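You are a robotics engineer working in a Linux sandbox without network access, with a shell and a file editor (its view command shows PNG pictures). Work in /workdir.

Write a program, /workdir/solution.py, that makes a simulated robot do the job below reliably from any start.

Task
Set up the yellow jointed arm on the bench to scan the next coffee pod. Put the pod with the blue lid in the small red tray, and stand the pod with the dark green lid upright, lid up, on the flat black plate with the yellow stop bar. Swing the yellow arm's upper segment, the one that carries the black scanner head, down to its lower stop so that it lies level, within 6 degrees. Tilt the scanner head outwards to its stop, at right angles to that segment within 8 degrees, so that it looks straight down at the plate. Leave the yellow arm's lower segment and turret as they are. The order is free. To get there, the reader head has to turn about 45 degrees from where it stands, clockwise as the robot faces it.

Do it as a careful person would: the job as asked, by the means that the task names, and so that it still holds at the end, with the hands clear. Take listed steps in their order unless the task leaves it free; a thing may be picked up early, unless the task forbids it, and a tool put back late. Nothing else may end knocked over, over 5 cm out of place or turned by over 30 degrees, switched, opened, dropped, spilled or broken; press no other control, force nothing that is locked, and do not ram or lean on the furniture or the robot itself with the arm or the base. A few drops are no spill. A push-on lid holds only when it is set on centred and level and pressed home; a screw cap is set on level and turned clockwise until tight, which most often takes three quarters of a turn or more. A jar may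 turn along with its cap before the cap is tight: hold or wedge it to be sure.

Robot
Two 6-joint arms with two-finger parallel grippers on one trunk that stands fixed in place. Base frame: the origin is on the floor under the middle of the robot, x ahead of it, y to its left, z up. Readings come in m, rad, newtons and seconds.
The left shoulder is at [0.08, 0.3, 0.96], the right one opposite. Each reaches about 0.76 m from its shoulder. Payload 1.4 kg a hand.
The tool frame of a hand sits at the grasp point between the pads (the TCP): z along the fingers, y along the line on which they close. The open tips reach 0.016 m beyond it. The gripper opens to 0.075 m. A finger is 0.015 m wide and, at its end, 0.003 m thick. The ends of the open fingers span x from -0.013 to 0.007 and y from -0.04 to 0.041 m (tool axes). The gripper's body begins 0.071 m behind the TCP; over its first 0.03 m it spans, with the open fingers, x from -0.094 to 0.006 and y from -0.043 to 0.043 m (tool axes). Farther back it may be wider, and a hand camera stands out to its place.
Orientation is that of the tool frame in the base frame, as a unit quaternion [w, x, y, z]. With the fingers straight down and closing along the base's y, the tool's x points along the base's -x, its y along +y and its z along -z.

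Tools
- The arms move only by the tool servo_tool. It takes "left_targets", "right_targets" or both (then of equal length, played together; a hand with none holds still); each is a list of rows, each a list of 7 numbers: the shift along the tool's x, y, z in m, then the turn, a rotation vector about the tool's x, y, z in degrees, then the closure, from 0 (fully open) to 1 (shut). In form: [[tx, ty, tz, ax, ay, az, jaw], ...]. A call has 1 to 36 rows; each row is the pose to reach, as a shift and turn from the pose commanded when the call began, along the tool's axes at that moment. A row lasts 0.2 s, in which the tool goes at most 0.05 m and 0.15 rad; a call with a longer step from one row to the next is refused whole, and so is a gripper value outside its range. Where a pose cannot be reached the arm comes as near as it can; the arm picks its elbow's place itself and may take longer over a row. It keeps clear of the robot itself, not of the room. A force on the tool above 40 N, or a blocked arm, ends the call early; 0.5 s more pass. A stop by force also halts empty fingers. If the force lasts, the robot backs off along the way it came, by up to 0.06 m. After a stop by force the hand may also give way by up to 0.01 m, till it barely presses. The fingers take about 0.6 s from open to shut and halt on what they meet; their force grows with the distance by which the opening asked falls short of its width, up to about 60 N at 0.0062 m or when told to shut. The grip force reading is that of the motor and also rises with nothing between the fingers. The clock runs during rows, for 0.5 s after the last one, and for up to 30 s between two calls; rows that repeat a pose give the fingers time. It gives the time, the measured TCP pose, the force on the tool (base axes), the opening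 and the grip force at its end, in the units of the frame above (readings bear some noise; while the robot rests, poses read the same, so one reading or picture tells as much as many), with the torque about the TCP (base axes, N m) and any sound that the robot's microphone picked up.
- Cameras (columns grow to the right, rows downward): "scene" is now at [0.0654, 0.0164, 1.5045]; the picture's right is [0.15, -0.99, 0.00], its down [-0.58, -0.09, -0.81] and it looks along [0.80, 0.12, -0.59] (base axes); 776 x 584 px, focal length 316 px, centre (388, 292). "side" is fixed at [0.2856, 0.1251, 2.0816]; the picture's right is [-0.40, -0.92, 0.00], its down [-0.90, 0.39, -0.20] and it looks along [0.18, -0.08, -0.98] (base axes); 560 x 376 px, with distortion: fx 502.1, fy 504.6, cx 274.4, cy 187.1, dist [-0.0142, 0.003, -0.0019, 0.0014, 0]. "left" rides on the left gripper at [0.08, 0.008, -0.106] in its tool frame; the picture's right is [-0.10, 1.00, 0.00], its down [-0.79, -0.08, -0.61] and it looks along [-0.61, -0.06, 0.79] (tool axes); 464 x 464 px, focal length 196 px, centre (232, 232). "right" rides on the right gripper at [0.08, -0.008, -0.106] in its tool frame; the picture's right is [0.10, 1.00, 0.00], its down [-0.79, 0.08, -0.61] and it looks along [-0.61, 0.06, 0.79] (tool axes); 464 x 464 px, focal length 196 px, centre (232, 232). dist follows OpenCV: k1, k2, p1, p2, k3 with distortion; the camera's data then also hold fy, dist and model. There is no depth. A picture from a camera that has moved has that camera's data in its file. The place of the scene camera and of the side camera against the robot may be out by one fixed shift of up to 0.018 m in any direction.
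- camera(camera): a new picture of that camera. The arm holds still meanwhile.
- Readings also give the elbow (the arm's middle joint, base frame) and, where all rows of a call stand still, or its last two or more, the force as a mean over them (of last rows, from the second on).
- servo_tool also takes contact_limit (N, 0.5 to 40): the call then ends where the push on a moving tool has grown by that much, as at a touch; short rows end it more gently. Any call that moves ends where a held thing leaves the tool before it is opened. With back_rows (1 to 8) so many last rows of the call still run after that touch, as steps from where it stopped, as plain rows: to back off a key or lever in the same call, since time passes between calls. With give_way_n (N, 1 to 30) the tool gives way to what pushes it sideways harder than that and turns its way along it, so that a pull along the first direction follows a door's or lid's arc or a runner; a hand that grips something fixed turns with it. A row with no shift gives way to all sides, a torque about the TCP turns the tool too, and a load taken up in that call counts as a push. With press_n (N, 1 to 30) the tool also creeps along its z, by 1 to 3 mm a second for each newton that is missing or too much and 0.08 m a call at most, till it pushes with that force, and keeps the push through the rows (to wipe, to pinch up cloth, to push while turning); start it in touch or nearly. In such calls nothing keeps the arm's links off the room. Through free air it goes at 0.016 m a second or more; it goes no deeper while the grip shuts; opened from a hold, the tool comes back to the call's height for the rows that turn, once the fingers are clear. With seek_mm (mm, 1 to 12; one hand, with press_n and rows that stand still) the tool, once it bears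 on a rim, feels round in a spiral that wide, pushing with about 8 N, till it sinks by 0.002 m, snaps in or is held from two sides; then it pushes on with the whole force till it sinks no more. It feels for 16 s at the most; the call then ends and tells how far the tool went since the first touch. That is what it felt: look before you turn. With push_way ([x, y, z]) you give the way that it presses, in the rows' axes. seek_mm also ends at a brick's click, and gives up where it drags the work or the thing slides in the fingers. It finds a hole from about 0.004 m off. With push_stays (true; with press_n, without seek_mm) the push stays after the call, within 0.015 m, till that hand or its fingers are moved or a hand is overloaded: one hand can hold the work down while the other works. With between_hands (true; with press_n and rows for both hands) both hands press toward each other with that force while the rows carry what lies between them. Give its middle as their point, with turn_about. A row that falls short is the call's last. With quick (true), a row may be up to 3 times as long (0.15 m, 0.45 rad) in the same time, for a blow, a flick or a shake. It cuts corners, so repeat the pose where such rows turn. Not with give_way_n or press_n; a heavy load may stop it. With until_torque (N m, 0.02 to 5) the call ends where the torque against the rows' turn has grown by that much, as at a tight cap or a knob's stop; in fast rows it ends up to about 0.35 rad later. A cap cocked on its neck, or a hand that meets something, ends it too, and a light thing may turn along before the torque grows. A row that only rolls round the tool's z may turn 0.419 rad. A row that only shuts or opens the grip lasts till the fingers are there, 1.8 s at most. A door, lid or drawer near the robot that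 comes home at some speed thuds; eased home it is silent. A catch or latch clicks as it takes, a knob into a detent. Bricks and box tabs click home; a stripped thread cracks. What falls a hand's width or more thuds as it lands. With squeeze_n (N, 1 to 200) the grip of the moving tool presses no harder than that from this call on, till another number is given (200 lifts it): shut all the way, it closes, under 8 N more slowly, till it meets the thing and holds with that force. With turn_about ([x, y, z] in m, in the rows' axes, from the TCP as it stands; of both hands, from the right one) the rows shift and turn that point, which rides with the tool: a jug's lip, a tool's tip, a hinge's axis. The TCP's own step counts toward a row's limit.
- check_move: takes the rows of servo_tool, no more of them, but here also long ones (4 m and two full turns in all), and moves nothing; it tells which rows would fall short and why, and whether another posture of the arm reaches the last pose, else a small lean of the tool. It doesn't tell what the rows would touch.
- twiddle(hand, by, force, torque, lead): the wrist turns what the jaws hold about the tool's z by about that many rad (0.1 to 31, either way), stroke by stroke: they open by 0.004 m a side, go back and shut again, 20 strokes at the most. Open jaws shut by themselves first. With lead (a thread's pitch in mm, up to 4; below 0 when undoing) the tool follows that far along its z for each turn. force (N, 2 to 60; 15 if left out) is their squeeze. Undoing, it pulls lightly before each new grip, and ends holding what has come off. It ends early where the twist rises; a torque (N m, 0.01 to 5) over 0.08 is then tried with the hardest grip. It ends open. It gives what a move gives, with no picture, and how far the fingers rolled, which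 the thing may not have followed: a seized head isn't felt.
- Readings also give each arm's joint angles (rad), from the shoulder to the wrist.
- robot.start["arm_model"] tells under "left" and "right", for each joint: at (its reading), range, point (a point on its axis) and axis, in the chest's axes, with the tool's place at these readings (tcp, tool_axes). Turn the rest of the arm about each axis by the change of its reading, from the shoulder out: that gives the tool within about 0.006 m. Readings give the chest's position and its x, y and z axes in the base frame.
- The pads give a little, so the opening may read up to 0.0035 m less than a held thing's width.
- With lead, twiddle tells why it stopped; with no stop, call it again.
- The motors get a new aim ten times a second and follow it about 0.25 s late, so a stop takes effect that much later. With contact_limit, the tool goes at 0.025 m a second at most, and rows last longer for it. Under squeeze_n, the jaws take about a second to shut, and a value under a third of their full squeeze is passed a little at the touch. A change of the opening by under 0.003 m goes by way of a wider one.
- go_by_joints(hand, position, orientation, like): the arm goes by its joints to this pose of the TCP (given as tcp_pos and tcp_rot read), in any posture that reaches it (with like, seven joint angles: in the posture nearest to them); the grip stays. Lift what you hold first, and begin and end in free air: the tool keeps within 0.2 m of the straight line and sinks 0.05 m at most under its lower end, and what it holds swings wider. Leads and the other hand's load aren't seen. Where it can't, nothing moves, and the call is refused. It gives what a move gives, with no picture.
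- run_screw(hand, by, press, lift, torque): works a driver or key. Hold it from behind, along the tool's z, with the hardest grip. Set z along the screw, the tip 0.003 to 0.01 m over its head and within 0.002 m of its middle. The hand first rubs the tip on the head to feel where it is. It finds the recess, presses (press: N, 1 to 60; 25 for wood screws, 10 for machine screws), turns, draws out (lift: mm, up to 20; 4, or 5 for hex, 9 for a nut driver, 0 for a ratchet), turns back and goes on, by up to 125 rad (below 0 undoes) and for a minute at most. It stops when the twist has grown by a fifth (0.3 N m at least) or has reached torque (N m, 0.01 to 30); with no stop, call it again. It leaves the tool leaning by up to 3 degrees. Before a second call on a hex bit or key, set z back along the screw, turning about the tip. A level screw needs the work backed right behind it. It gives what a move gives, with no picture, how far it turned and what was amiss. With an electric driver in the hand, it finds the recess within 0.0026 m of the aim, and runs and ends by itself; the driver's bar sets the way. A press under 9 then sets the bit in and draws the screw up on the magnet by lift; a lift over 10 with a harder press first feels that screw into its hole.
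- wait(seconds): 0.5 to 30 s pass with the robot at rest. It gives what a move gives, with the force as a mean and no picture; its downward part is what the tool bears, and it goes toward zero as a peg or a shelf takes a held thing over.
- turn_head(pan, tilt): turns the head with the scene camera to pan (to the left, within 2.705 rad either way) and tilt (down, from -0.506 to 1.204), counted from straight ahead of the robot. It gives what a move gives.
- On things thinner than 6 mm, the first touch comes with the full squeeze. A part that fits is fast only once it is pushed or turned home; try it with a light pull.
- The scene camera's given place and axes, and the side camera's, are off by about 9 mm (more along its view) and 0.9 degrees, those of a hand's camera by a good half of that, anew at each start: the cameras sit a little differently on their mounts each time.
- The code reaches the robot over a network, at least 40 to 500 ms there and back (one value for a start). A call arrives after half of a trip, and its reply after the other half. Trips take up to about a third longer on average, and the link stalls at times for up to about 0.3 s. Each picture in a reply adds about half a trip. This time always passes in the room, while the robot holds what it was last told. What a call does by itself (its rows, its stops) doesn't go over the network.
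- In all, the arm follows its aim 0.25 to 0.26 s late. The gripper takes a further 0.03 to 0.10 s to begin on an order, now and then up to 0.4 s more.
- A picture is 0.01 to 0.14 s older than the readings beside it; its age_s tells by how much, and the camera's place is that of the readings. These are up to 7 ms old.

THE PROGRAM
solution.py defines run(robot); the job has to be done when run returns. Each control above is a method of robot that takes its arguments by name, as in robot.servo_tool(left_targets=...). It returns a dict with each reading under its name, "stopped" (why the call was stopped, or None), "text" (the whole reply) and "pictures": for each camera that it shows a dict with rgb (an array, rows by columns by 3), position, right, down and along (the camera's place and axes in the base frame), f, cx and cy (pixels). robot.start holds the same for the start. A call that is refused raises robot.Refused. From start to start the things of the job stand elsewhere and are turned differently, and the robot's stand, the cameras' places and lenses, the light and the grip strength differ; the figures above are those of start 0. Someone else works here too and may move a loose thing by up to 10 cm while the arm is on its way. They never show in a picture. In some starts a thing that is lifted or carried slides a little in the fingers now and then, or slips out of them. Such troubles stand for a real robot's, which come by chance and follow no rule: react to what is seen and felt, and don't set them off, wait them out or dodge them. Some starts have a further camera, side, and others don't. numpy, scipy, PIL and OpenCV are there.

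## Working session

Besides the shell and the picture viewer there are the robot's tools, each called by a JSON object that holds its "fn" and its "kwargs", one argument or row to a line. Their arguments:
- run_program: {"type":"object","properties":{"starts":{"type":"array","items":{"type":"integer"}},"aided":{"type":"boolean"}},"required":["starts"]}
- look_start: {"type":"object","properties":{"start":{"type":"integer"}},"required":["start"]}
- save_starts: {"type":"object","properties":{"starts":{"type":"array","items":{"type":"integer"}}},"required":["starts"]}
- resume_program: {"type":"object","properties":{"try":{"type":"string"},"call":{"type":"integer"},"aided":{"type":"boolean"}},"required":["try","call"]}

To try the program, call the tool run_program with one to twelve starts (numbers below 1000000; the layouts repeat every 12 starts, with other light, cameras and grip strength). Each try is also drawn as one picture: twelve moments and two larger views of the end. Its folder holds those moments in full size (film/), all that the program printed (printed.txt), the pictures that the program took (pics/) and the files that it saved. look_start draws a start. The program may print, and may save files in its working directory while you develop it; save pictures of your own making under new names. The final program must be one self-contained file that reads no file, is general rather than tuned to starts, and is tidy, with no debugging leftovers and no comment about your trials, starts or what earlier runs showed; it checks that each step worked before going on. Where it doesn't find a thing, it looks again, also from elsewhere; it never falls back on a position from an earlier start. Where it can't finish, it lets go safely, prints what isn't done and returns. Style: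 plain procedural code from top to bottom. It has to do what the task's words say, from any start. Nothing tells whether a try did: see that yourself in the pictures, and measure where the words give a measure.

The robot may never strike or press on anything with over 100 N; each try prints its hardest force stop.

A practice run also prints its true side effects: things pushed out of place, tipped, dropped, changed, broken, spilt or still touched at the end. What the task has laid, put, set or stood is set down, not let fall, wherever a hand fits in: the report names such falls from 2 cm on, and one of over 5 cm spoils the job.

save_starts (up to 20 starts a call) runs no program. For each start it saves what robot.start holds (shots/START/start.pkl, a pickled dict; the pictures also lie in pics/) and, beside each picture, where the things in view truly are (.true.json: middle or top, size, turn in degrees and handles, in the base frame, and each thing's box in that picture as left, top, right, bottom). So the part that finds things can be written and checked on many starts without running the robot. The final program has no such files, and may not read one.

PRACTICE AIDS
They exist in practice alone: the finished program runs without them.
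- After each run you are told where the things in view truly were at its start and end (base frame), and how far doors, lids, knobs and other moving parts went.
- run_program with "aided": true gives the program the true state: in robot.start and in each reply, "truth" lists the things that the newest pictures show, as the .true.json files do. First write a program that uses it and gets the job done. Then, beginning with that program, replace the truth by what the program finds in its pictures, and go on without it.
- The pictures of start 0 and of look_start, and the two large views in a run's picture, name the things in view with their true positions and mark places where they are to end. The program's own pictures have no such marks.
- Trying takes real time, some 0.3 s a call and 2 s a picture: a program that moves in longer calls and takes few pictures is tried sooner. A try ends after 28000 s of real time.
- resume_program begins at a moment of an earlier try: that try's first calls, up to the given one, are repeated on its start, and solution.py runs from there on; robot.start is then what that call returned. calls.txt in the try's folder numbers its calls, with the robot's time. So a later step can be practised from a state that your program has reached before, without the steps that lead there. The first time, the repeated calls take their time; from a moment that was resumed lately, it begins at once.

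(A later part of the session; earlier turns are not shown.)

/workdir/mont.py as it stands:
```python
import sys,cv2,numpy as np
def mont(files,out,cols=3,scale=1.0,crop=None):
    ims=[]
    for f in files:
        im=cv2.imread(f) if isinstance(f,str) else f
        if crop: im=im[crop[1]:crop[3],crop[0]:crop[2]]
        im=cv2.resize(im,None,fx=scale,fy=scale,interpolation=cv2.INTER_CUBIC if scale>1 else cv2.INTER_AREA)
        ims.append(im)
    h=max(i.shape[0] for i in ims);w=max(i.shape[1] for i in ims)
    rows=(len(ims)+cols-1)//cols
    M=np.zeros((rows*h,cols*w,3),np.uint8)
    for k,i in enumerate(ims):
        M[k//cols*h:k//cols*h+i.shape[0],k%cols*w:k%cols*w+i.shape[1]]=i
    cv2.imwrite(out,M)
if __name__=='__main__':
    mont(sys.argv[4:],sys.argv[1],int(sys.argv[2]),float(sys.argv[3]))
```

View /workdir/v/a.png

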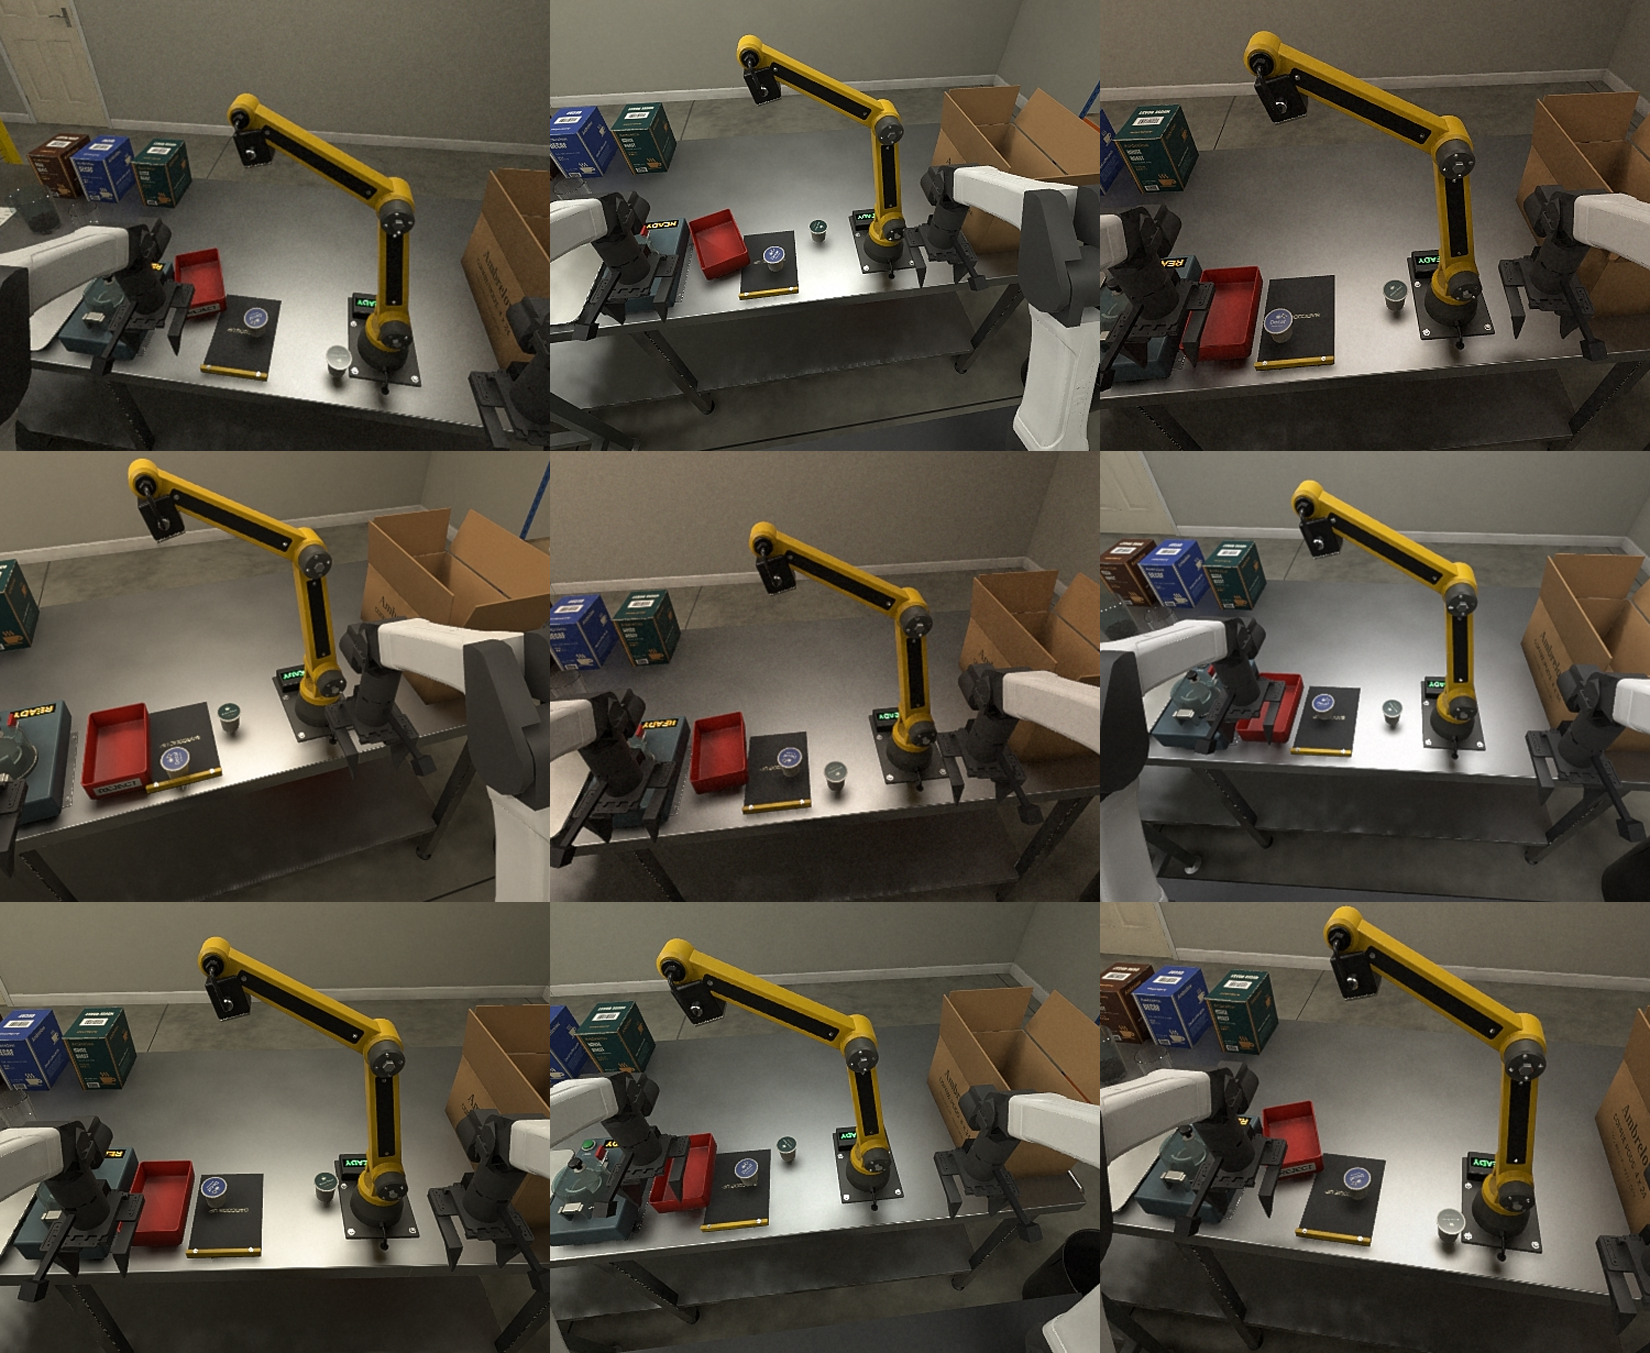

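View /workdir/v/b.png

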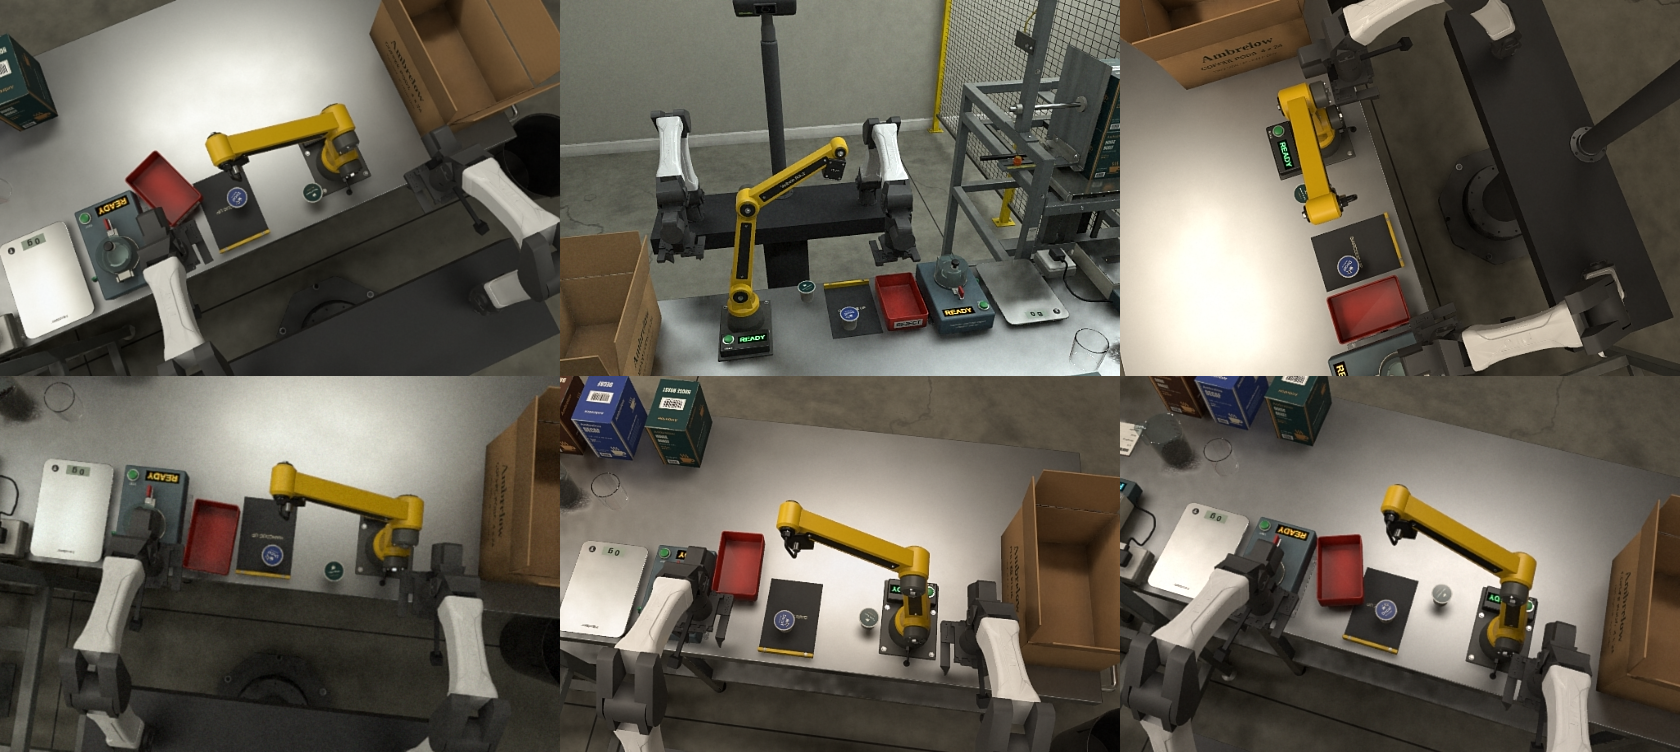

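```bash
cd /workdir; mkdir -p dev; cat > dev/base0.py <<'E'
import numpy as np, pickle, time, os
from scipy.spatial.transform import Rotation as Rot
def quat_R(q): return Rot.from_quat([q[1],q[2],q[3],q[0]]).as_matrix()
def R_quat(R):
    q=Rot.from_matrix(R).as_quat(); return [float(q[3]),float(q[0]),float(q[1]),float(q[2])]
DOWN=np.diag([-1.,1.,-1.])
def ori(az,tilt,roll=0):
    return Rot.from_euler('z',az,degrees=True).as_matrix()@Rot.from_euler('y',-tilt,degrees=True).as_matrix()@DOWN@Rot.from_euler('z',roll,degrees=True).as_matrix()
LOG=[]
class S: pass
def init(robot):
    S.r=robot; S.last=robot.start
    S.cmd={h:(np.array(robot.start[h+'_tcp_pos']),quat_R(robot.start[h+'_tcp_rot'])) for h in('left','right')}
    S.jaw={'left':0.,'right':0.}
def meas(h): return np.array(S.last[h+'_tcp_pos']),quat_R(S.last[h+'_tcp_rot'])
def go(h,p,R=None,jaw=None,step=0.03,hold=1,**kw):
    p0,R0=S.cmd[h]; p=np.array(p,float)
    if R is None: R=R0
    if jaw is not None: S.jaw[h]=jaw
    d=R0.T@(p-p0); rv=Rot.from_matrix(R0.T@R).as_rotvec()
    n=int(max(1,np.ceil(np.linalg.norm(d)/step),np.ceil(np.linalg.norm(rv)/0.12)))
    rows=[[*map(float,d*k/n),*map(float,np.degrees(rv)*k/n),S.jaw[h]] for k in range(1,n+1)]
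    rows+=[rows[-1]]*hold
    t0=time.time()
    r=S.r.servo_tool(**{h+'_targets':rows},**kw); S.last=r; S.cmd[h]=(p,R)
    pm,Rm=meas(h)
    print(h,'t',r['t'],'real %.1f'%(time.time()-t0),'cmd',p.round(3),'err mm',((pm-p)*1000).round(1),'deg',np.degrees(Rot.from_matrix(Rm@R.T).as_rotvec()).round(1),'F',r[h+'_ft_force'],'w',r[h+'_grip_width'],r[h+'_grasp_force'],'stop',r['stopped'],list(r['pictures']))
    return r
def snap(c,name):
    t0=time.time()
    r=S.r.camera(camera=c)
    LOG.append((name,c,{k:(dict((a,dict(b)) for a,b in v.items()) if k=='pictures' else v) for k,v in r.items()}))
    print('snap',name,c,r.get('t'),'%.1f'%(time.time()-t0))
    return r
def dump(): pickle.dump(LOG,open('log.pkl','wb'))
E
cat dev/base0.py > solution.py; cat >> solution.py <<'E'
def run(robot):
    init(robot); print(os.getcwd())
    r=go('left',[0.30,0.33,0.98]); print(r['text'])
    r=go('right',[0.27,-0.30,0.98])
    r=snap('scene','s0'); print(r['text'], list(r))
    r=robot.turn_head(pan=0.0,tilt=0.8); print(r['text'],list(r['pictures']))
    snap('scene','s1')
    go('left',[0.33,0.2,1.05],ori(-20,30))
    snap('left','l0'); snap('scene','s2')
    go('left',[0.36,0.08,1.22],ori(0,90))
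    snap('left','l1'); snap('scene','s3')
    go('left',[0.36,0.10,1.15],ori(-90,90))
    go('right',[0.36,-0.12,1.12],ori(0,90))
    snap('left','l2'); snap('scene','s4'); snap('side','d4')
    go('right',[0.27,-0.30,0.98],ori(0,0))
    go('left',[0.40,0.1,1.0],ori(-20,10))
    snap('left','l3')
    go('left',[0.47,0.06,0.93],ori(-20,20))
    snap('left','l4'); snap('scene','s5')
    go('left',[0.47,0.06,0.93],ori(-20,20),jaw=1,hold=4)
    snap('left','l5')
    for d in (0.002,0.004,0.006,0.008,0.012,0.008,0.004,0,-0.004,-0.008):
        go('left',[0.47+d,0.06,0.93])
    for d in (0.002,0.004,0.006,0.008,0.012,0.008,0.004,0,-0.004,-0.008):
        go('left',[0.47,0.06+d,0.93])
    for d in (0.002,0.004,0.006,0.008,0.012,0.008,0.004,0,-0.004,-0.008):
        go('left',[0.47,0.06,0.93+d])
    print(robot.check_move(left_targets=[[0,0,0.4,0,0,0,0]]))
    dump()
E
```

```text
(no output)
```

{"fn": "run_program", "kwargs": {
  "starts": [3],
  "aided": true
}}

```text
start 3: the program ran to its end; ended at 64 s after 55 calls; force stops 0; side effects: none; picture: runs/002_start3/film.png
truly, at the start (base frame, m): rejected decaf pod middle [0.509, 0.046, 0.825], turned 70.0 degrees; reject tray top [0.539, 0.198, 0.803], turned -94.0 degrees; coffee pod middle [0.488, -0.104, 0.822], turned -77.0 degrees; reading nest top [0.562, 0.065, 0.803], turned 90.0 degrees; yellow arm upper segment middle [0.556, -0.12, 1.224], turned to 30.0 degrees (shut 0.0, open 60.0); reader head middle [0.559, 0.024, 1.282], turned to 45.0 degrees (shut 0.0, open 45.0); leak tester lid middle [0.545, 0.35, 0.896], turned to -0.0 degrees (shut 0.0, open 105.0); yellow arm turret middle [0.553, -0.23, 0.912], turned to -0.0 degrees (shut 0.0, open -70.0); reject tray middle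 [0.539, 0.198, 0.825], turned -94.0 degrees; leak tester catch middle [0.621, 0.35, 0.879], turned to 0.0 degrees (shut 0.0, open 90.0); yellow arm lower segment middle [0.56, -0.208, 1.053], turned to -0.0 degrees (shut 0.0, open -20.0); leak test button middle [0.663, 0.4, 0.866], slid to -0.0 (shut 0.0, open 0.004); check scale middle [0.572, 0.555, 0.809], turned 90.0 degrees; rear case flap middle [0.493, -0.578, 1.026], turned to 104.0 degrees (shut 0.0, open 150.0); right case flap middle [0.68, -0.453, 1.032], turned to 98.0 degrees (shut 0.0, open 150.0); shipping case middle [0.68, -0.578, 0.886], turned 90.0 degrees
truly, at the end (base frame, m): rejected decaf pod middle [0.509, 0.046, 0.825], turned 70.0 degrees; reject tray top [0.539, 0.198, 0.803], turned -94.0 degrees; coffee pod middle [0.488, -0.104, 0.822], turned -77.0 degrees; reading nest top [0.562, 0.065, 0.803], turned 90.0 degrees; yellow arm upper segment middle [0.556, -0.12, 1.224], turned to 30.0 degrees (shut 0.0, open 60.0); reader head middle [0.559, 0.024, 1.282], turned to 45.0 degrees (shut 0.0, open 45.0); reject tray middle [0.539, 0.198, 0.825], turned -94.0 degrees; leak tester lid middle [0.545, 0.35, 0.896], turned to -0.0 degrees (shut 0.0, open 105.0); yellow arm turret middle [0.553, -0.23, 0.912], turned to -0.0 degrees (shut 0.0, open -70.0); yellow arm lower segment middle [0.56, -0.208, 1.053], turned to -0.0 degrees (shut 0.0, open -20.0); leak tester catch middle [0.621, 0.35, 0.879], turned to 0.0 degrees (shut 0.0, open 90.0); rear case flap middle [0.493, -0.578, 1.026], turned to 104.0 degrees (shut 0.0, open 150.0); read button middle [0.651, -0.27, 0.84], slid to -0.0 (shut 0.0, open 0.004); leak test button middle [0.663, 0.4, 0.866], slid to -0.0 (shut 0.0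, open 0.004); right case flap middle [0.68, -0.453, 1.032], turned to 98.0 degrees (shut 0.0, open 150.0)
truly, parts that move: yellow arm upper segment turns from 0 (shut) to 60 (open) degrees: 30 at the start, 30 to 30 on the way, 30 at the end; reader head turns from 0 (shut) to 45 (open) degrees: 45 at the start, 45 to 45 on the way, 45 at the end; leak tester lid turns from 0 (shut) to 105 (open) degrees: -0 at the start, -0 to -0 on the way, -0 at the end; yellow arm turret turns from 0 (shut) to -70 (open) degrees: -0 at the start, -0 to -0 on the way, -0 at the end; leak tester catch turns from 0 (shut) to 90 (open) degrees: 0 at the start, 0 to 0 on the way, 0 at the end; yellow arm lower segment turns from 0 (shut) to -20 (open) degrees: -0 at the start, -0 to -0 on the way, -0 at the end; leak test button slides from 0 (shut) to 4 (open) mm: -0 at the start, -0 to -0 on the way, -0 at the end; rear case flap turns from 0 (shut) to 150 (open) degrees: 104 at the start, 104 to 104 on the way, 104 at the end
t tray', 'top': [0.539, 0.198, 0.803], 'size': [0.098, 0.158], 'yaw': -94.0}, {'name': 'coffee pod', 'centre': [0.488, -0.104, 0.822], 'size': [0.05, 0.05, 0.045], 'yaw': -77.0, 'tilt': 0, 'foot_top_z': [0.8, 0.845]}, {'name': 'reading nest', 'top': [0.562, 0.065, 0.803], 'size': [0.128, 0.18], 'yaw': 90.0}, {'name': 'yellow arm upper segment', 'centre': [0.556, -0.12, 1.224], 'handles': [[0.56, -0.038, 1.271]], 'moves': 'turns', 'axis': [1.0, 0.0, 0.0], 'pivot': [0.56, -0.185, 1.186], 'now': 30.0, 'shut_open': [0.0, 60.0]}, {'name': 'reader head', 'centre': [0.559, 0.024, 1.282], 'handles': [[0.56, 0.019, 1.263]], 'moves': 'turns', 'axis': [-1.0, 0.0, 0.0], 'pivot': [0.56, 0.032, 1.311], 'now': 45.0, 'shut_open': [0.0, 45.0]}, {'name': 'reject tray', 'centre':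 [0.539, 0.198, 0.825], 'size': [0.11, 0.17, 0.05], 'yaw': -94.0, 'tilt': 0, 'foot_top_z': [0.8, 0.85]}, {'name': 'leak tester lid', 'centre': [0.545, 0.35, 0.896], 'handles': [[0.563, 0.35, 0.937]], 'moves': 'turns', 'axis': [0.0, -1.0, 0.0], 'pivot': [0.49, 0.35, 0.89], 'now': -0.0, 'shut_open': [0.0, 105.0]}, {'name': 'yellow arm turret', 'centre': [0.553, -0.23, 0.912], 'moves': 'turns', 'axis': [0.0, 0.0, 1.0], 'pivot': [0.56, -0.23, 0.865], 'now': -0.0, 'shut_open': [0.0, -70.0]}, {'name': 'yellow arm lower segment', 'centre': [0.56, -0.208, 1.053], 'handles': [[0.56, -0.207, 1.058]], 'moves': 'turns', 'axis': [-1.0, 0.0, 0.0], 'pivot': [0.56, -0.23, 0.93], 'now': -0.0, 'shut_open': [0.0, -20.0]}, {'name': 'leak tester catch', 'centre': [0.621, 0.35, 0.879], 'handles': [[0.623, 0.35, 0.886]], 'moves': 'turns', 'axis': [0.0, 0.0, 1.0], 'pivot': [0.623, 0.35, 0.869], 'now': 0.0, 'shut_open': [0.0, 90.0]}, {'name': 'rear case flap', 'centre': [0.493, -0.578, 1.026], 'handles': [[0.481, -0.578, 1.071]], 'moves': 'turns', 'axis': [0.0, -1.0, 0.0], 'pivot': [0.508, -0.578, 0.972], 'now': 104.0, 'shut_open': [0.0, 150.0]}, {'name': 'read button', 'centre': [0.651, -0.27, 0.84], 'handles': [[0.651, -0.27, 0.847]], 'moves': 'slides', 'axis': [0.0, 0.0, -1.0], 'now': -0.0, 'shut_open': [0.0, 0.004]}, {'name': 'leak test button', 'centre': [0.663, 0.4, 0.866], 'handles': [[0.663, 0.4, 0.873]], 'moves': 'slides', 'axis': [0.0, 0.0, -1.0], 'now': -0.0, 'shut_open': [0.0, 0.004]}, {'name': 'right case flap', 'centre': [0.68, -0.453, 1.032], 'handles': [[0.68, -0.447, 1.078]], 'moves': 'turns', 'axis': [-1.0, 0.0, 0.0], 'pivot': [0.68, -0.463, 0.977], 'now': 98.0, 'shut_open': [0.0, 150.0]}], 'pictures': {}}
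```

```bash
cd /workdir; ls -R runs/002_start3 | head -60; cut -c1-230 runs/002_start3/printed.txt | grep -v truth | head -130
```

```text
runs/002_start3:
calls.txt
film
film.png
log.pkl
pics
printed.txt
solution.py

runs/002_start3/film:
00_0s.png
01_4s.png
02_8s.png
03_12s.png
04_19s.png
05_27s.png
06_29s.png
07_40s.png
08_45s.png
09_51s.png
10_61s.png
11_64s.png

runs/002_start3/pics:
000_left.json
000_left.png
000_right.json
000_right.png
000_scene.json
000_scene.png
000_side.json
000_side.png
003_scene.json
003_scene.png
005_scene.json
005_scene.png
007_left.json
007_left.png
008_scene.json
008_scene.png
010_left.json
010_left.png
011_scene.json
011_scene.png
015_left.json
015_left.png
016_scene.json
016_scene.png
017_side.json
017_side.png
021_left.json
021_left.png
023_left.json
023_left.png
024_scene.json
024_scene.png
026_left.json
026_left.png
/workdir/runs/002_start3
left t 1.8 real 2.4 cmd [0.3  0.33 0.98] err mm [ 2.9  1.6 -2. ] deg [ 0.  -0.1 -0.1] F [3.0, -0.2, 0.7] w 0.075 0.1 stop None []
t: 1.8
left_tcp_pos: [0.3029, 0.3316, 0.978]
left_tcp_rot: [0.006, 0.004, 1.0, -0.003]
left_ft_force: [3.0, -0.2, 0.7]
left_ft_torque: [0.05, -0.01, 0.02]
left_grip_width: 0.075
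left_grasp_force: 0.1
left_joint angles: [-0.112, 0.052, 0.0, 1.778, 1.3, 1.566, -0.119]
left_elbow: [0.0929, 0.304, 1.2241]
right_tcp_pos: [0.3987, -0.3018, 0.8852]
right_tcp_rot: [0.004, -0.001, 1.0, 0.0]
right_ft_force: [-0.1, 0.6, 0.7]
right_ft_torque: [0.04, 0.0, 0.02]
right_grip_width: 0.075
right_grasp_force: 0.1
right_joint angles: [-0.005, 0.464, 0.0, 1.628, 1.04, 1.571, -0.005]
right_elbow: [0.198, -0.301, 1.196]
left joints allow a turn about the tool's z of: [1.92, -2.269]
chest position: [0.0001, -0.0001, 0.9601]
chest axes: [[1.0, 0.0, 0.0], [0.0, 1.0, 0.0], [0.0, 0.0, 1.0]]
head pan, tilt: [0.002, 0.653]
right t 3.9 real 2.1 cmd [ 0.27 -0.3   0.98] err mm [ 3.6 -0.6 -1.6] deg [ 0.  -0.1  0. ] F [2.6, -0.2, 0.8] w 0.075 0.0 stop None []
snap s0 scene None 1.5
t: 5.4
left_tcp_pos: [0.3027, 0.3316, 0.9779]
left_tcp_rot: [0.006, 0.004, 1.0, -0.003]
left_ft_force: [3.2, -0.6, 1.5]
left_ft_torque: [0.01, -0.04, 0.07]
left_grip_width: 0.075
left_grasp_force: 0.0
left_joint angles: [-0.112, 0.051, 0.0, 1.778, 1.3, 1.566, -0.119]
left_elbow: [0.0929, 0.304, 1.2241]
right_tcp_pos: [0.2735, -0.3006, 0.9783]
right_tcp_rot: [0.005, -0.001, 1.0, 0.0]
right_ft_force: [2.6, 0.5, 1.4]
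right_ft_torque: [-0.02, -0.03, 0.05]
right_grip_width: 0.075
right_grasp_force: 0.1
right_joint angles: [-0.002, -0.065, 0.0, 1.894, 1.302, 1.571, -0.003]
right_elbow: [0.063, -0.2999, 1.223]
chest position: [0.0001, -0.0001, 0.9601]
chest axes: [[1.0, 0.0, 0.0], [0.0, 1.0, 0.0], [0.0, 0.0, 1.0]]
head pan, tilt: [0.002, 0.798] []
snap s1 scene None 1.5
left t 7.8 real 2.7 cmd [0.33 0.2  1.05] err mm [-0.5  0.8 -1.7] deg [ 0.1  0.8 -0.2] F [2.4, 0.4, 2.1] w 0.075 0.0 stop None []
snap l0 left None 1.1
snap s2 scene None 1.3
left t 11.1 real 4.3 cmd [0.36 0.08 1.22] err mm [-1.   1.5  3.4] deg [-0.5 -0.3 -0.3] F [0.3, -0.1, 1.1] w 0.075 0.1 stop None []
snap l1 left None 1.3
snap s3 scene None 1.7
left t 15.2 real 5.9 cmd [0.36 0.1  1.15] err mm [-3.5  0.  -1.2] deg [-0. -0. -0.] F [-4.8, -0.5, -2.0] w 0.075 0.1 stop None []
right t 18.9 real 5.8 cmd [ 0.36 -0.12  1.12] err mm [-0.1 -0.1  2. ] deg [ 0.4 -0.  -0.1] F [1.0, -1.7, 2.1] w 0.075 0.0 stop None []
snap l2 left None 1.6
snap s4 scene None 1.5
snap d4 side None 1.2
right t 23.2 real 4.5 cmd [ 0.27 -0.3   0.98] err mm [-1.7  1.1 -0.6] deg [-0.2 -0.3 -0.2] F [-3.3, 0.4, -1.2] w 0.075 0.1 stop None []
left t 27.1 real 6.8 cmd [0.4 0.1 1. ] err mm [-0.2  1.6  1.3] deg [-0.5 -0.4 -0. ] F [-7.9, 4.8, -5.0] w 0.075 0.1 stop None []
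snap l3 left None 1.8
left t 28.9 real 3.5 cmd [0.47 0.06 0.93] err mm [-0.2  0.7  5.6] deg [-0.6 -0.4 -0.2] F [-5.0, 4.5, 0.1] w 0.075 0.0 stop None []
snap l4 left None 1.1
snap s5 scene None 1.6
left t 31.5 real 2.7 cmd [0.47 0.06 0.93] err mm [-0.2  0.9  4. ] deg [-0.5 -0.3 -0.2] F [-3.3, 2.5, -0.2] w 0.0 44.4 stop None []
snap l5 left None 1.2
left t 32.8 real 1.8 cmd [0.472 0.06  0.93 ] err mm [-1.1  0.8  2.2] deg [-0.2 -0.2 -0.2] F [-5.8, 3.8, -1.3] w 0.0 44.2 stop None []
left t 33.8 real 1.6 cmd [0.474 0.06  0.93 ] err mm [-1.9  0.3  2.1] deg [-0.4 -0.3 -0.2] F [-6.1, 3.4, -1.4] w 0.0 44.4 stop None []
left t 34.9 real 1.4 cmd [0.476 0.06  0.93 ] err mm [-1.2 -0.3  3.4] deg [-0.5 -0.5 -0.1] F [-5.9, 3.8, -1.9] w 0.0 44.9 stop None []
left t 35.9 real 2.6 cmd [0.478 0.06  0.93 ] err mm [-1.1 -0.4  3.5] deg [-0.5 -0.5  0. ] F [-10.4, 5.7, -2.4] w 0.0 44.9 stop None []
left t 37.0 real 1.9 cmd [0.482 0.06  0.93 ] err mm [-1.9 -1.5  4. ] deg [-0.4 -0.6 -0.1] F [-4.9, 1.2, -2.0] w 0.0 44.1 stop None []
left t 38.0 real 1.9 cmd [0.478 0.06  0.93 ] err mm [ 0.9 -2.   2.9] deg [-0.4 -0.4 -0.2] F [2.1, -1.3, 1.1] w 0.0 44.8 stop None []
left t 39.0 real 1.7 cmd [0.474 0.06  0.93 ] err mm [-0.9  0.2 -5.3] deg [ 0.3  0.8 -0.3] F [7.5, -4.4, 2.0] w 0.0 44.7 stop None []
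left t 40.1 real 1.7 cmd [0.47 0.06 0.93] err mm [-0.1  1.2 -5.3] deg [ 0.3  0.9 -0.3] F [5.8, -2.5, 1.2] w 0.0 44.7 stop None []
left t 41.1 real 1.7 cmd [0.466 0.06  0.93 ] err mm [-0.8  1.4 -4.7] deg [ 0.3  0.9 -0.3] F [5.8, -2.4, 1.5] w 0.0 44.2 stop None []
left t 42.2 real 1.5 cmd [0.462 0.06  0.93 ] err mm [ 0.1  1.4 -5.9] deg [ 0.3  0.9 -0.3] F [4.8, -1.1, 0.4] w 0.0 44.5 stop None []
left t 43.3 real 1.4 cmd [0.47  0.062 0.93 ] err mm [-1.1 -1.7  3.6] deg [-0.4 -0.4 -0.2] F [-4.3, 2.7, -1.4] w 0.0 44.3 stop None []
left t 44.3 real 1.5 cmd [0.47  0.064 0.93 ] err mm [-0.8 -2.7  3.7] deg [-0.4 -0.4 -0.2] F [-0.9, -0.4, 0.9] w 0.0 44.6 stop None []
left t 45.4 real 1.7 cmd [0.47  0.066 0.93 ] err mm [-1.3 -2.2  1.3] deg [-0.1 -0.1 -0.1] F [0.2, -1.3, 1.6] w 0.0 44.6 stop None []
left t 46.4 real 2.0 cmd [0.47  0.068 0.93 ] err mm [-0.9 -1.8  0.3] deg [ 0.  -0.  -0.1] F [3.7, -2.5, 1.7] w 0.0 44.8 stop None []
left t 47.5 real 1.1 cmd [0.47  0.072 0.93 ] err mm [-1.1 -0.8 -4. ] deg [ 0.5  0.5 -0. ] F [3.6, -2.8, 0.2] w 0.0 44.1 stop None []
left t 48.5 real 1.2 cmd [0.47  0.068 0.93 ] err mm [-1.6  1.6 -4.1] deg [ 0.5  0.5 -0.2] F [-1.4, 1.9, -1.0] w 0.0 44.5 stop None []
left t 49.6 real 1.5 cmd [0.47  0.064 0.93 ] err mm [0.7 2.7 0.7] deg [ 0.  -0.2 -0.2] F [-2.9, 2.2, -1.2] w 0.0 44.5 stop None []
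left t 50.6 real 1.4 cmd [0.47 0.06 0.93] err mm [0.7 0.8 4. ] deg [-0.3 -0.7 -0.3] F [-4.5, 3.8, 0.2] w 0.0 44.0 stop None []
left t 51.7 real 2.5 cmd [0.47  0.056 0.93 ] err mm [0.6 0.5 2.6] deg [-0.4 -0.6 -0.2] F [-4.8, 3.4, -0.8] w 0.0 44.6 stop None []
left t 52.7 real 1.9 cmd [0.47  0.052 0.93 ] err mm [1.1 1.1 3. ] deg [-0.5 -0.5 -0.3] F [-6.0, 4.0, -1.6] w 0.0 43.8 stop None []
left t 53.8 real 1.9 cmd [0.47  0.06  0.932] err mm [ 0.7 -3.4 -0.7] deg [-0.2 -0.1 -0.3] F [0.7, -1.1, 0.3] w 0.0 45.0 stop None []
left t 54.9 real 1.8 cmd [0.47  0.06  0.934] err mm [-0.1 -1.8 -3.2] deg [-0.1  0.1 -0.1] F [-2.8, 0.2, -1.4] w 0.0 44.5 stop None []
left t 55.9 real 1.8 cmd [0.47  0.06  0.936] err mm [-0.5 -1.7 -3.8] deg [ 0.1  0.2 -0.1] F [0.6, -1.1, -0.2] w 0.0 44.4 stop None []
left t 56.9 real 1.8 cmd [0.47  0.06  0.938] err mm [-1.1 -1.3 -5. ] deg [ 0.1  0.3 -0.1] F [-2.4, 1.3, -1.8] w 0.0 44.1 stop None []
left t 58.0 real 1.9 cmd [0.47  0.06  0.942] err mm [-0.7 -1.7 -3.5] deg [-0.1  0.1 -0.1] F [1.1, -0.1, -1.1] w 0.0 44.7 stop None []
left t 59.1 real 2.0 cmd [0.47  0.06  0.938] err mm [ 0.1 -2.   0.2] deg [-0.1 -0.1 -0.1] F [2.5, -1.8, 0.0] w 0.0 45.0 stop None []
left t 60.1 real 1.4 cmd [0.47  0.06  0.934] err mm [-0.3 -1.8 -0.2] deg [ 0.1  0.2 -0.1] F [1.6, -3.2, 0.9] w 0.0 44.7 stop None []
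left t 61.1 real 2.0 cmd [0.47 0.06 0.93] err mm [-0.4 -1.7 -1.2] deg [ 0.1  0.2 -0.1] F [3.6, -3.6, 2.1] w 0.0 44.3 stop None []
left t 62.2 real 2.2 cmd [0.47  0.06  0.926] err mm [-2.3 -1.2 -4.2] deg [ 0.3  0.5 -0.2] F [-2.2, 0.3, -0.8] w 0.0 44.8 stop None []
left t 63.4 real 1.4 cmd [0.47  0.06  0.922] err mm [-1.2 -1.  -3.4] deg [ 0.1  0.3 -0.1] F [4.4, -2.5, 0.2] w 0.0 44.4 stop None []
{'stopped': None, 'text': 'left hand would fall short: row 1 (row 1: the arm is stretched; short by 0.115 m and 0.0 rad; no clear posture reaches the last pose from here)', 'left hand would fall short': 'row 1 (row 1: the arm is s
```

```bash
cd /workdir; R=runs/002_start3/pics; python3 -c "
from mont import *
R='$R/'
mont([R+f for f in ('007_left.png','010_left.png','015_left.png','021_left.png','023_left.png','026_left.png')],'v/a.png',3,1.25)
mont([R+f for f in ('005_scene.png','011_scene.png','016_scene.png','024_scene.png')],'v/b.png',2,1)
"
```

```text
(no output)
```

View /workdir/v/a.png

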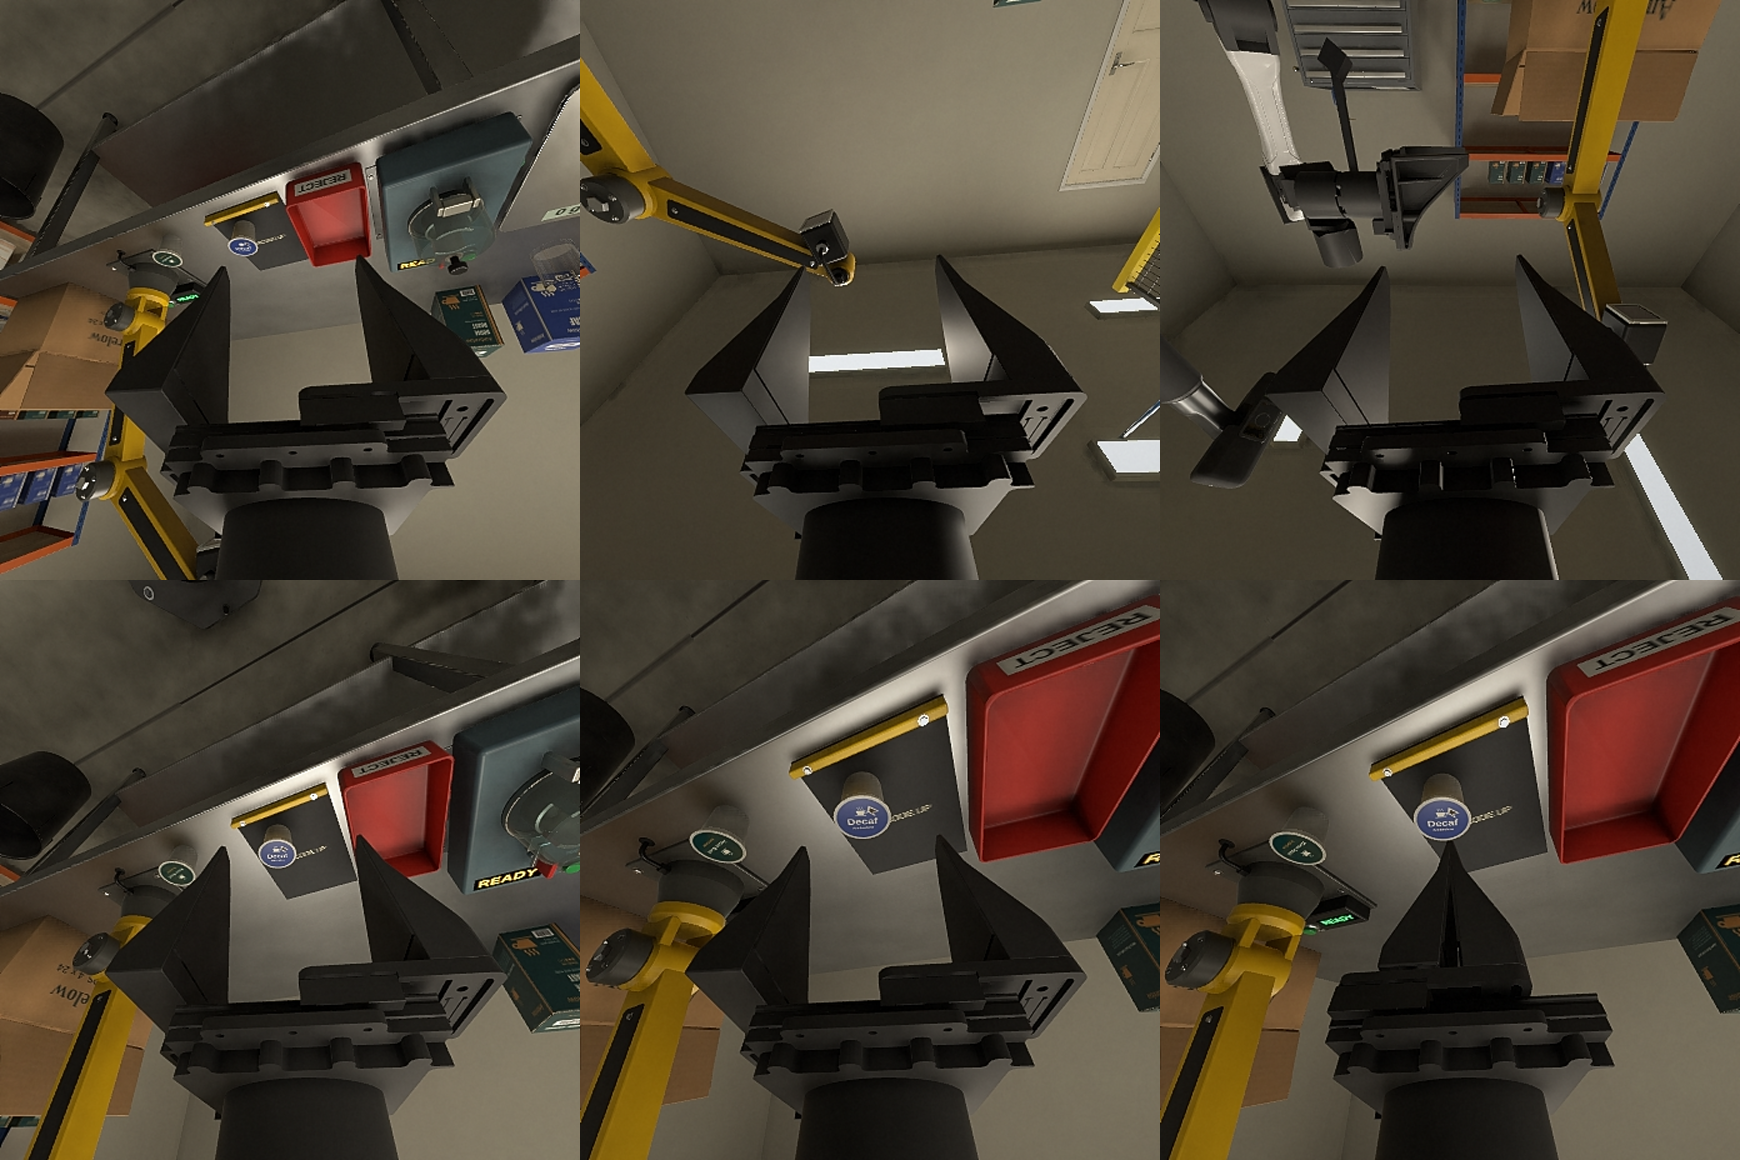

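View /workdir/v/b.png

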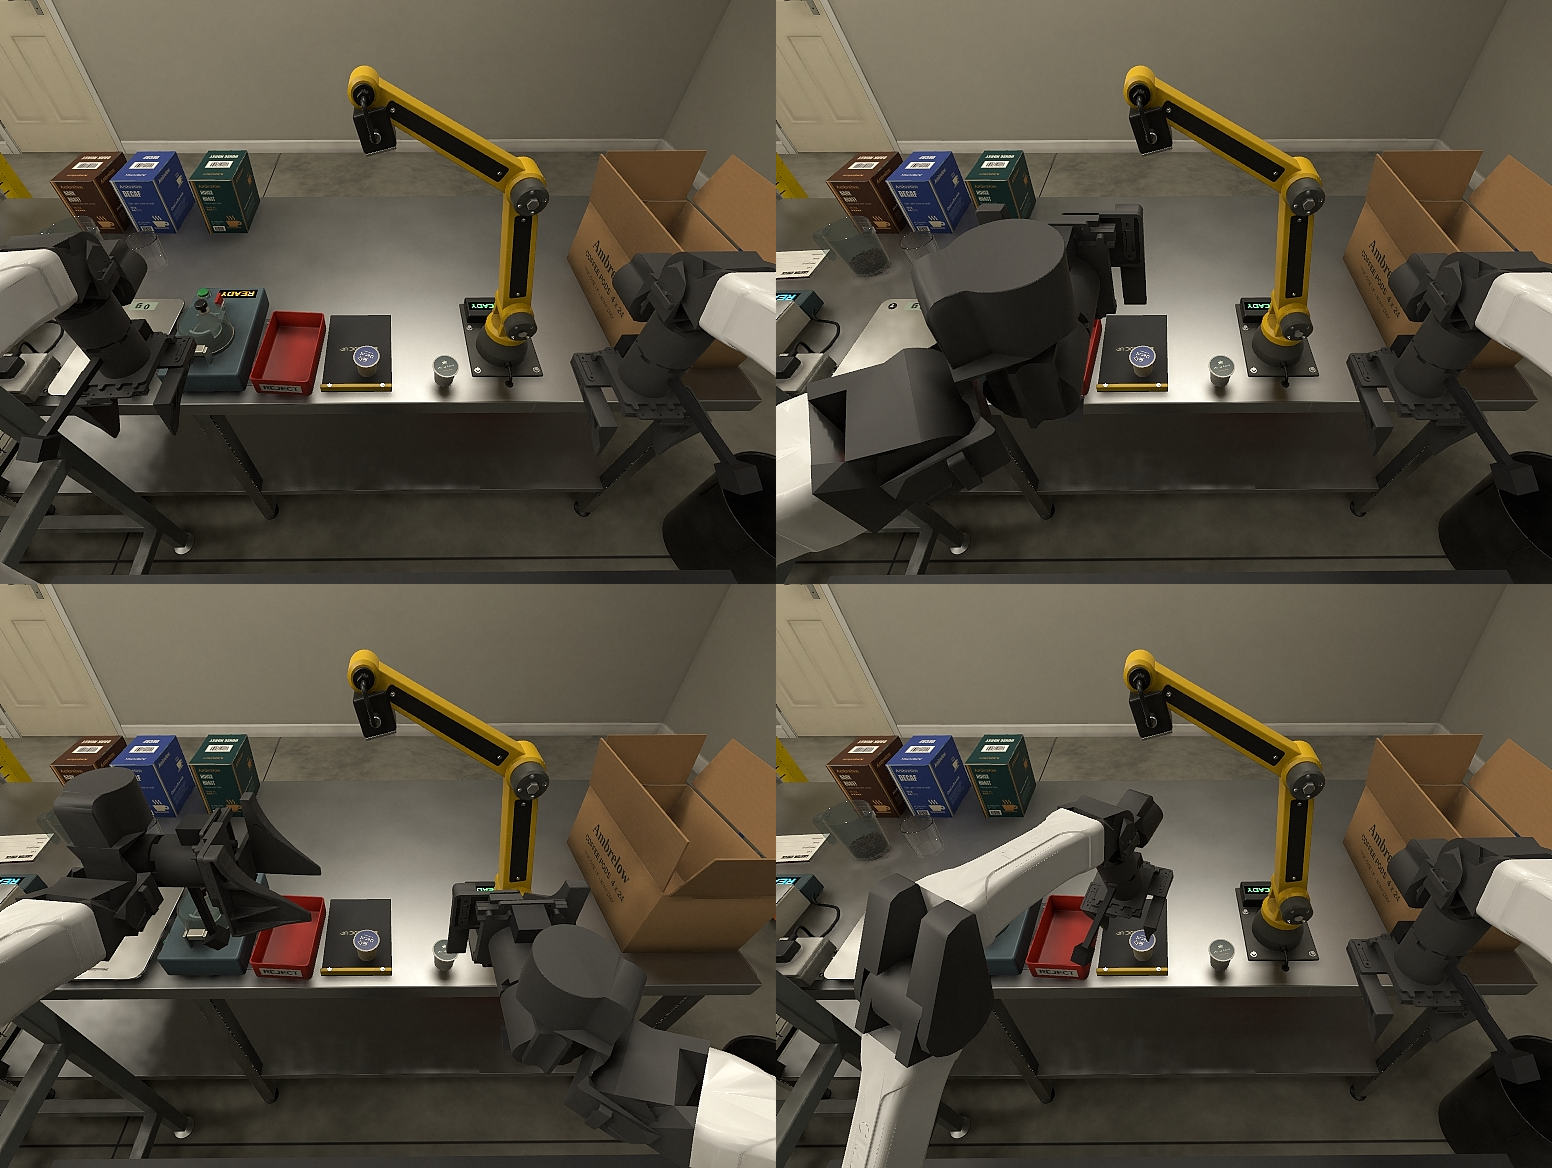

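```bash
cd /workdir; cat > dev/util.py <<'E'
import json,pickle,glob,numpy as np,cv2,sys
sys.path.insert(0,'/workdir')
from mont import mont
def load(s): return pickle.load(open(f'/workdir/shots/{s}/start.pkl','rb'))
def truth(s):
    th={}
    for f in glob.glob(f'/workdir/shots/{s}/pics/*.true.json'):
        for t in json.load(open(f))['things']:
            th[t['name']+('_top' if 'top' in t else '')]=t
    return th
def proj(c,P):
    P=np.asarray(P,float)-np.asarray(c['position'])
    z=P@np.asarray(c['along'])
    return np.stack([c['cx']+c['f']*(P@np.asarray(c['right']))/z,c['cy']+c.get('fy',c['f'])*(P@np.asarray(c['down']))/z],-1)
def ray(c,uv):
    uv=np.asarray(uv,float)
    return ((uv[...,0:1]-c['cx'])/c['f'])*np.asarray(c['right'])+((uv[...,1:2]-c['cy'])/c.get('fy',c['f']))*np.asarray(c['down'])+np.asarray(c['along'])
def runpic(run,name):
    c=json.load(open(f'{run}/pics/{name}.json')); c['rgb']=cv2.imread(f'{run}/pics/{name}.png')[...,::-1].copy()
    for k in('position','right','down','along'): c[k]=np.array(c[k])
    return c
def crop(c,uv,r,scale):
    im=cv2.copyMakeBorder(c['rgb'][...,::-1],r,r,r,r,cv2.BORDER_CONSTANT)
    u,v=int(uv[0]),int(uv[1])
    return cv2.resize(im[v:v+2*r,u:u+2*r],None,fx=scale,fy=scale,interpolation=cv2.INTER_CUBIC)
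E
python3 -c "
import sys; sys.path.insert(0,'dev')
from util import *
ims=[]
for s in range(20):
    c=load(s)['pictures']['scene'];t=truth(s)
    for n in ('coffee pod','rejected decaf pod'):
        ims.append(crop(c,proj(c,t[n]['centre']),28,3.5))
mont(ims,'v/a.png',8)
"
```

```text
(no output)
```

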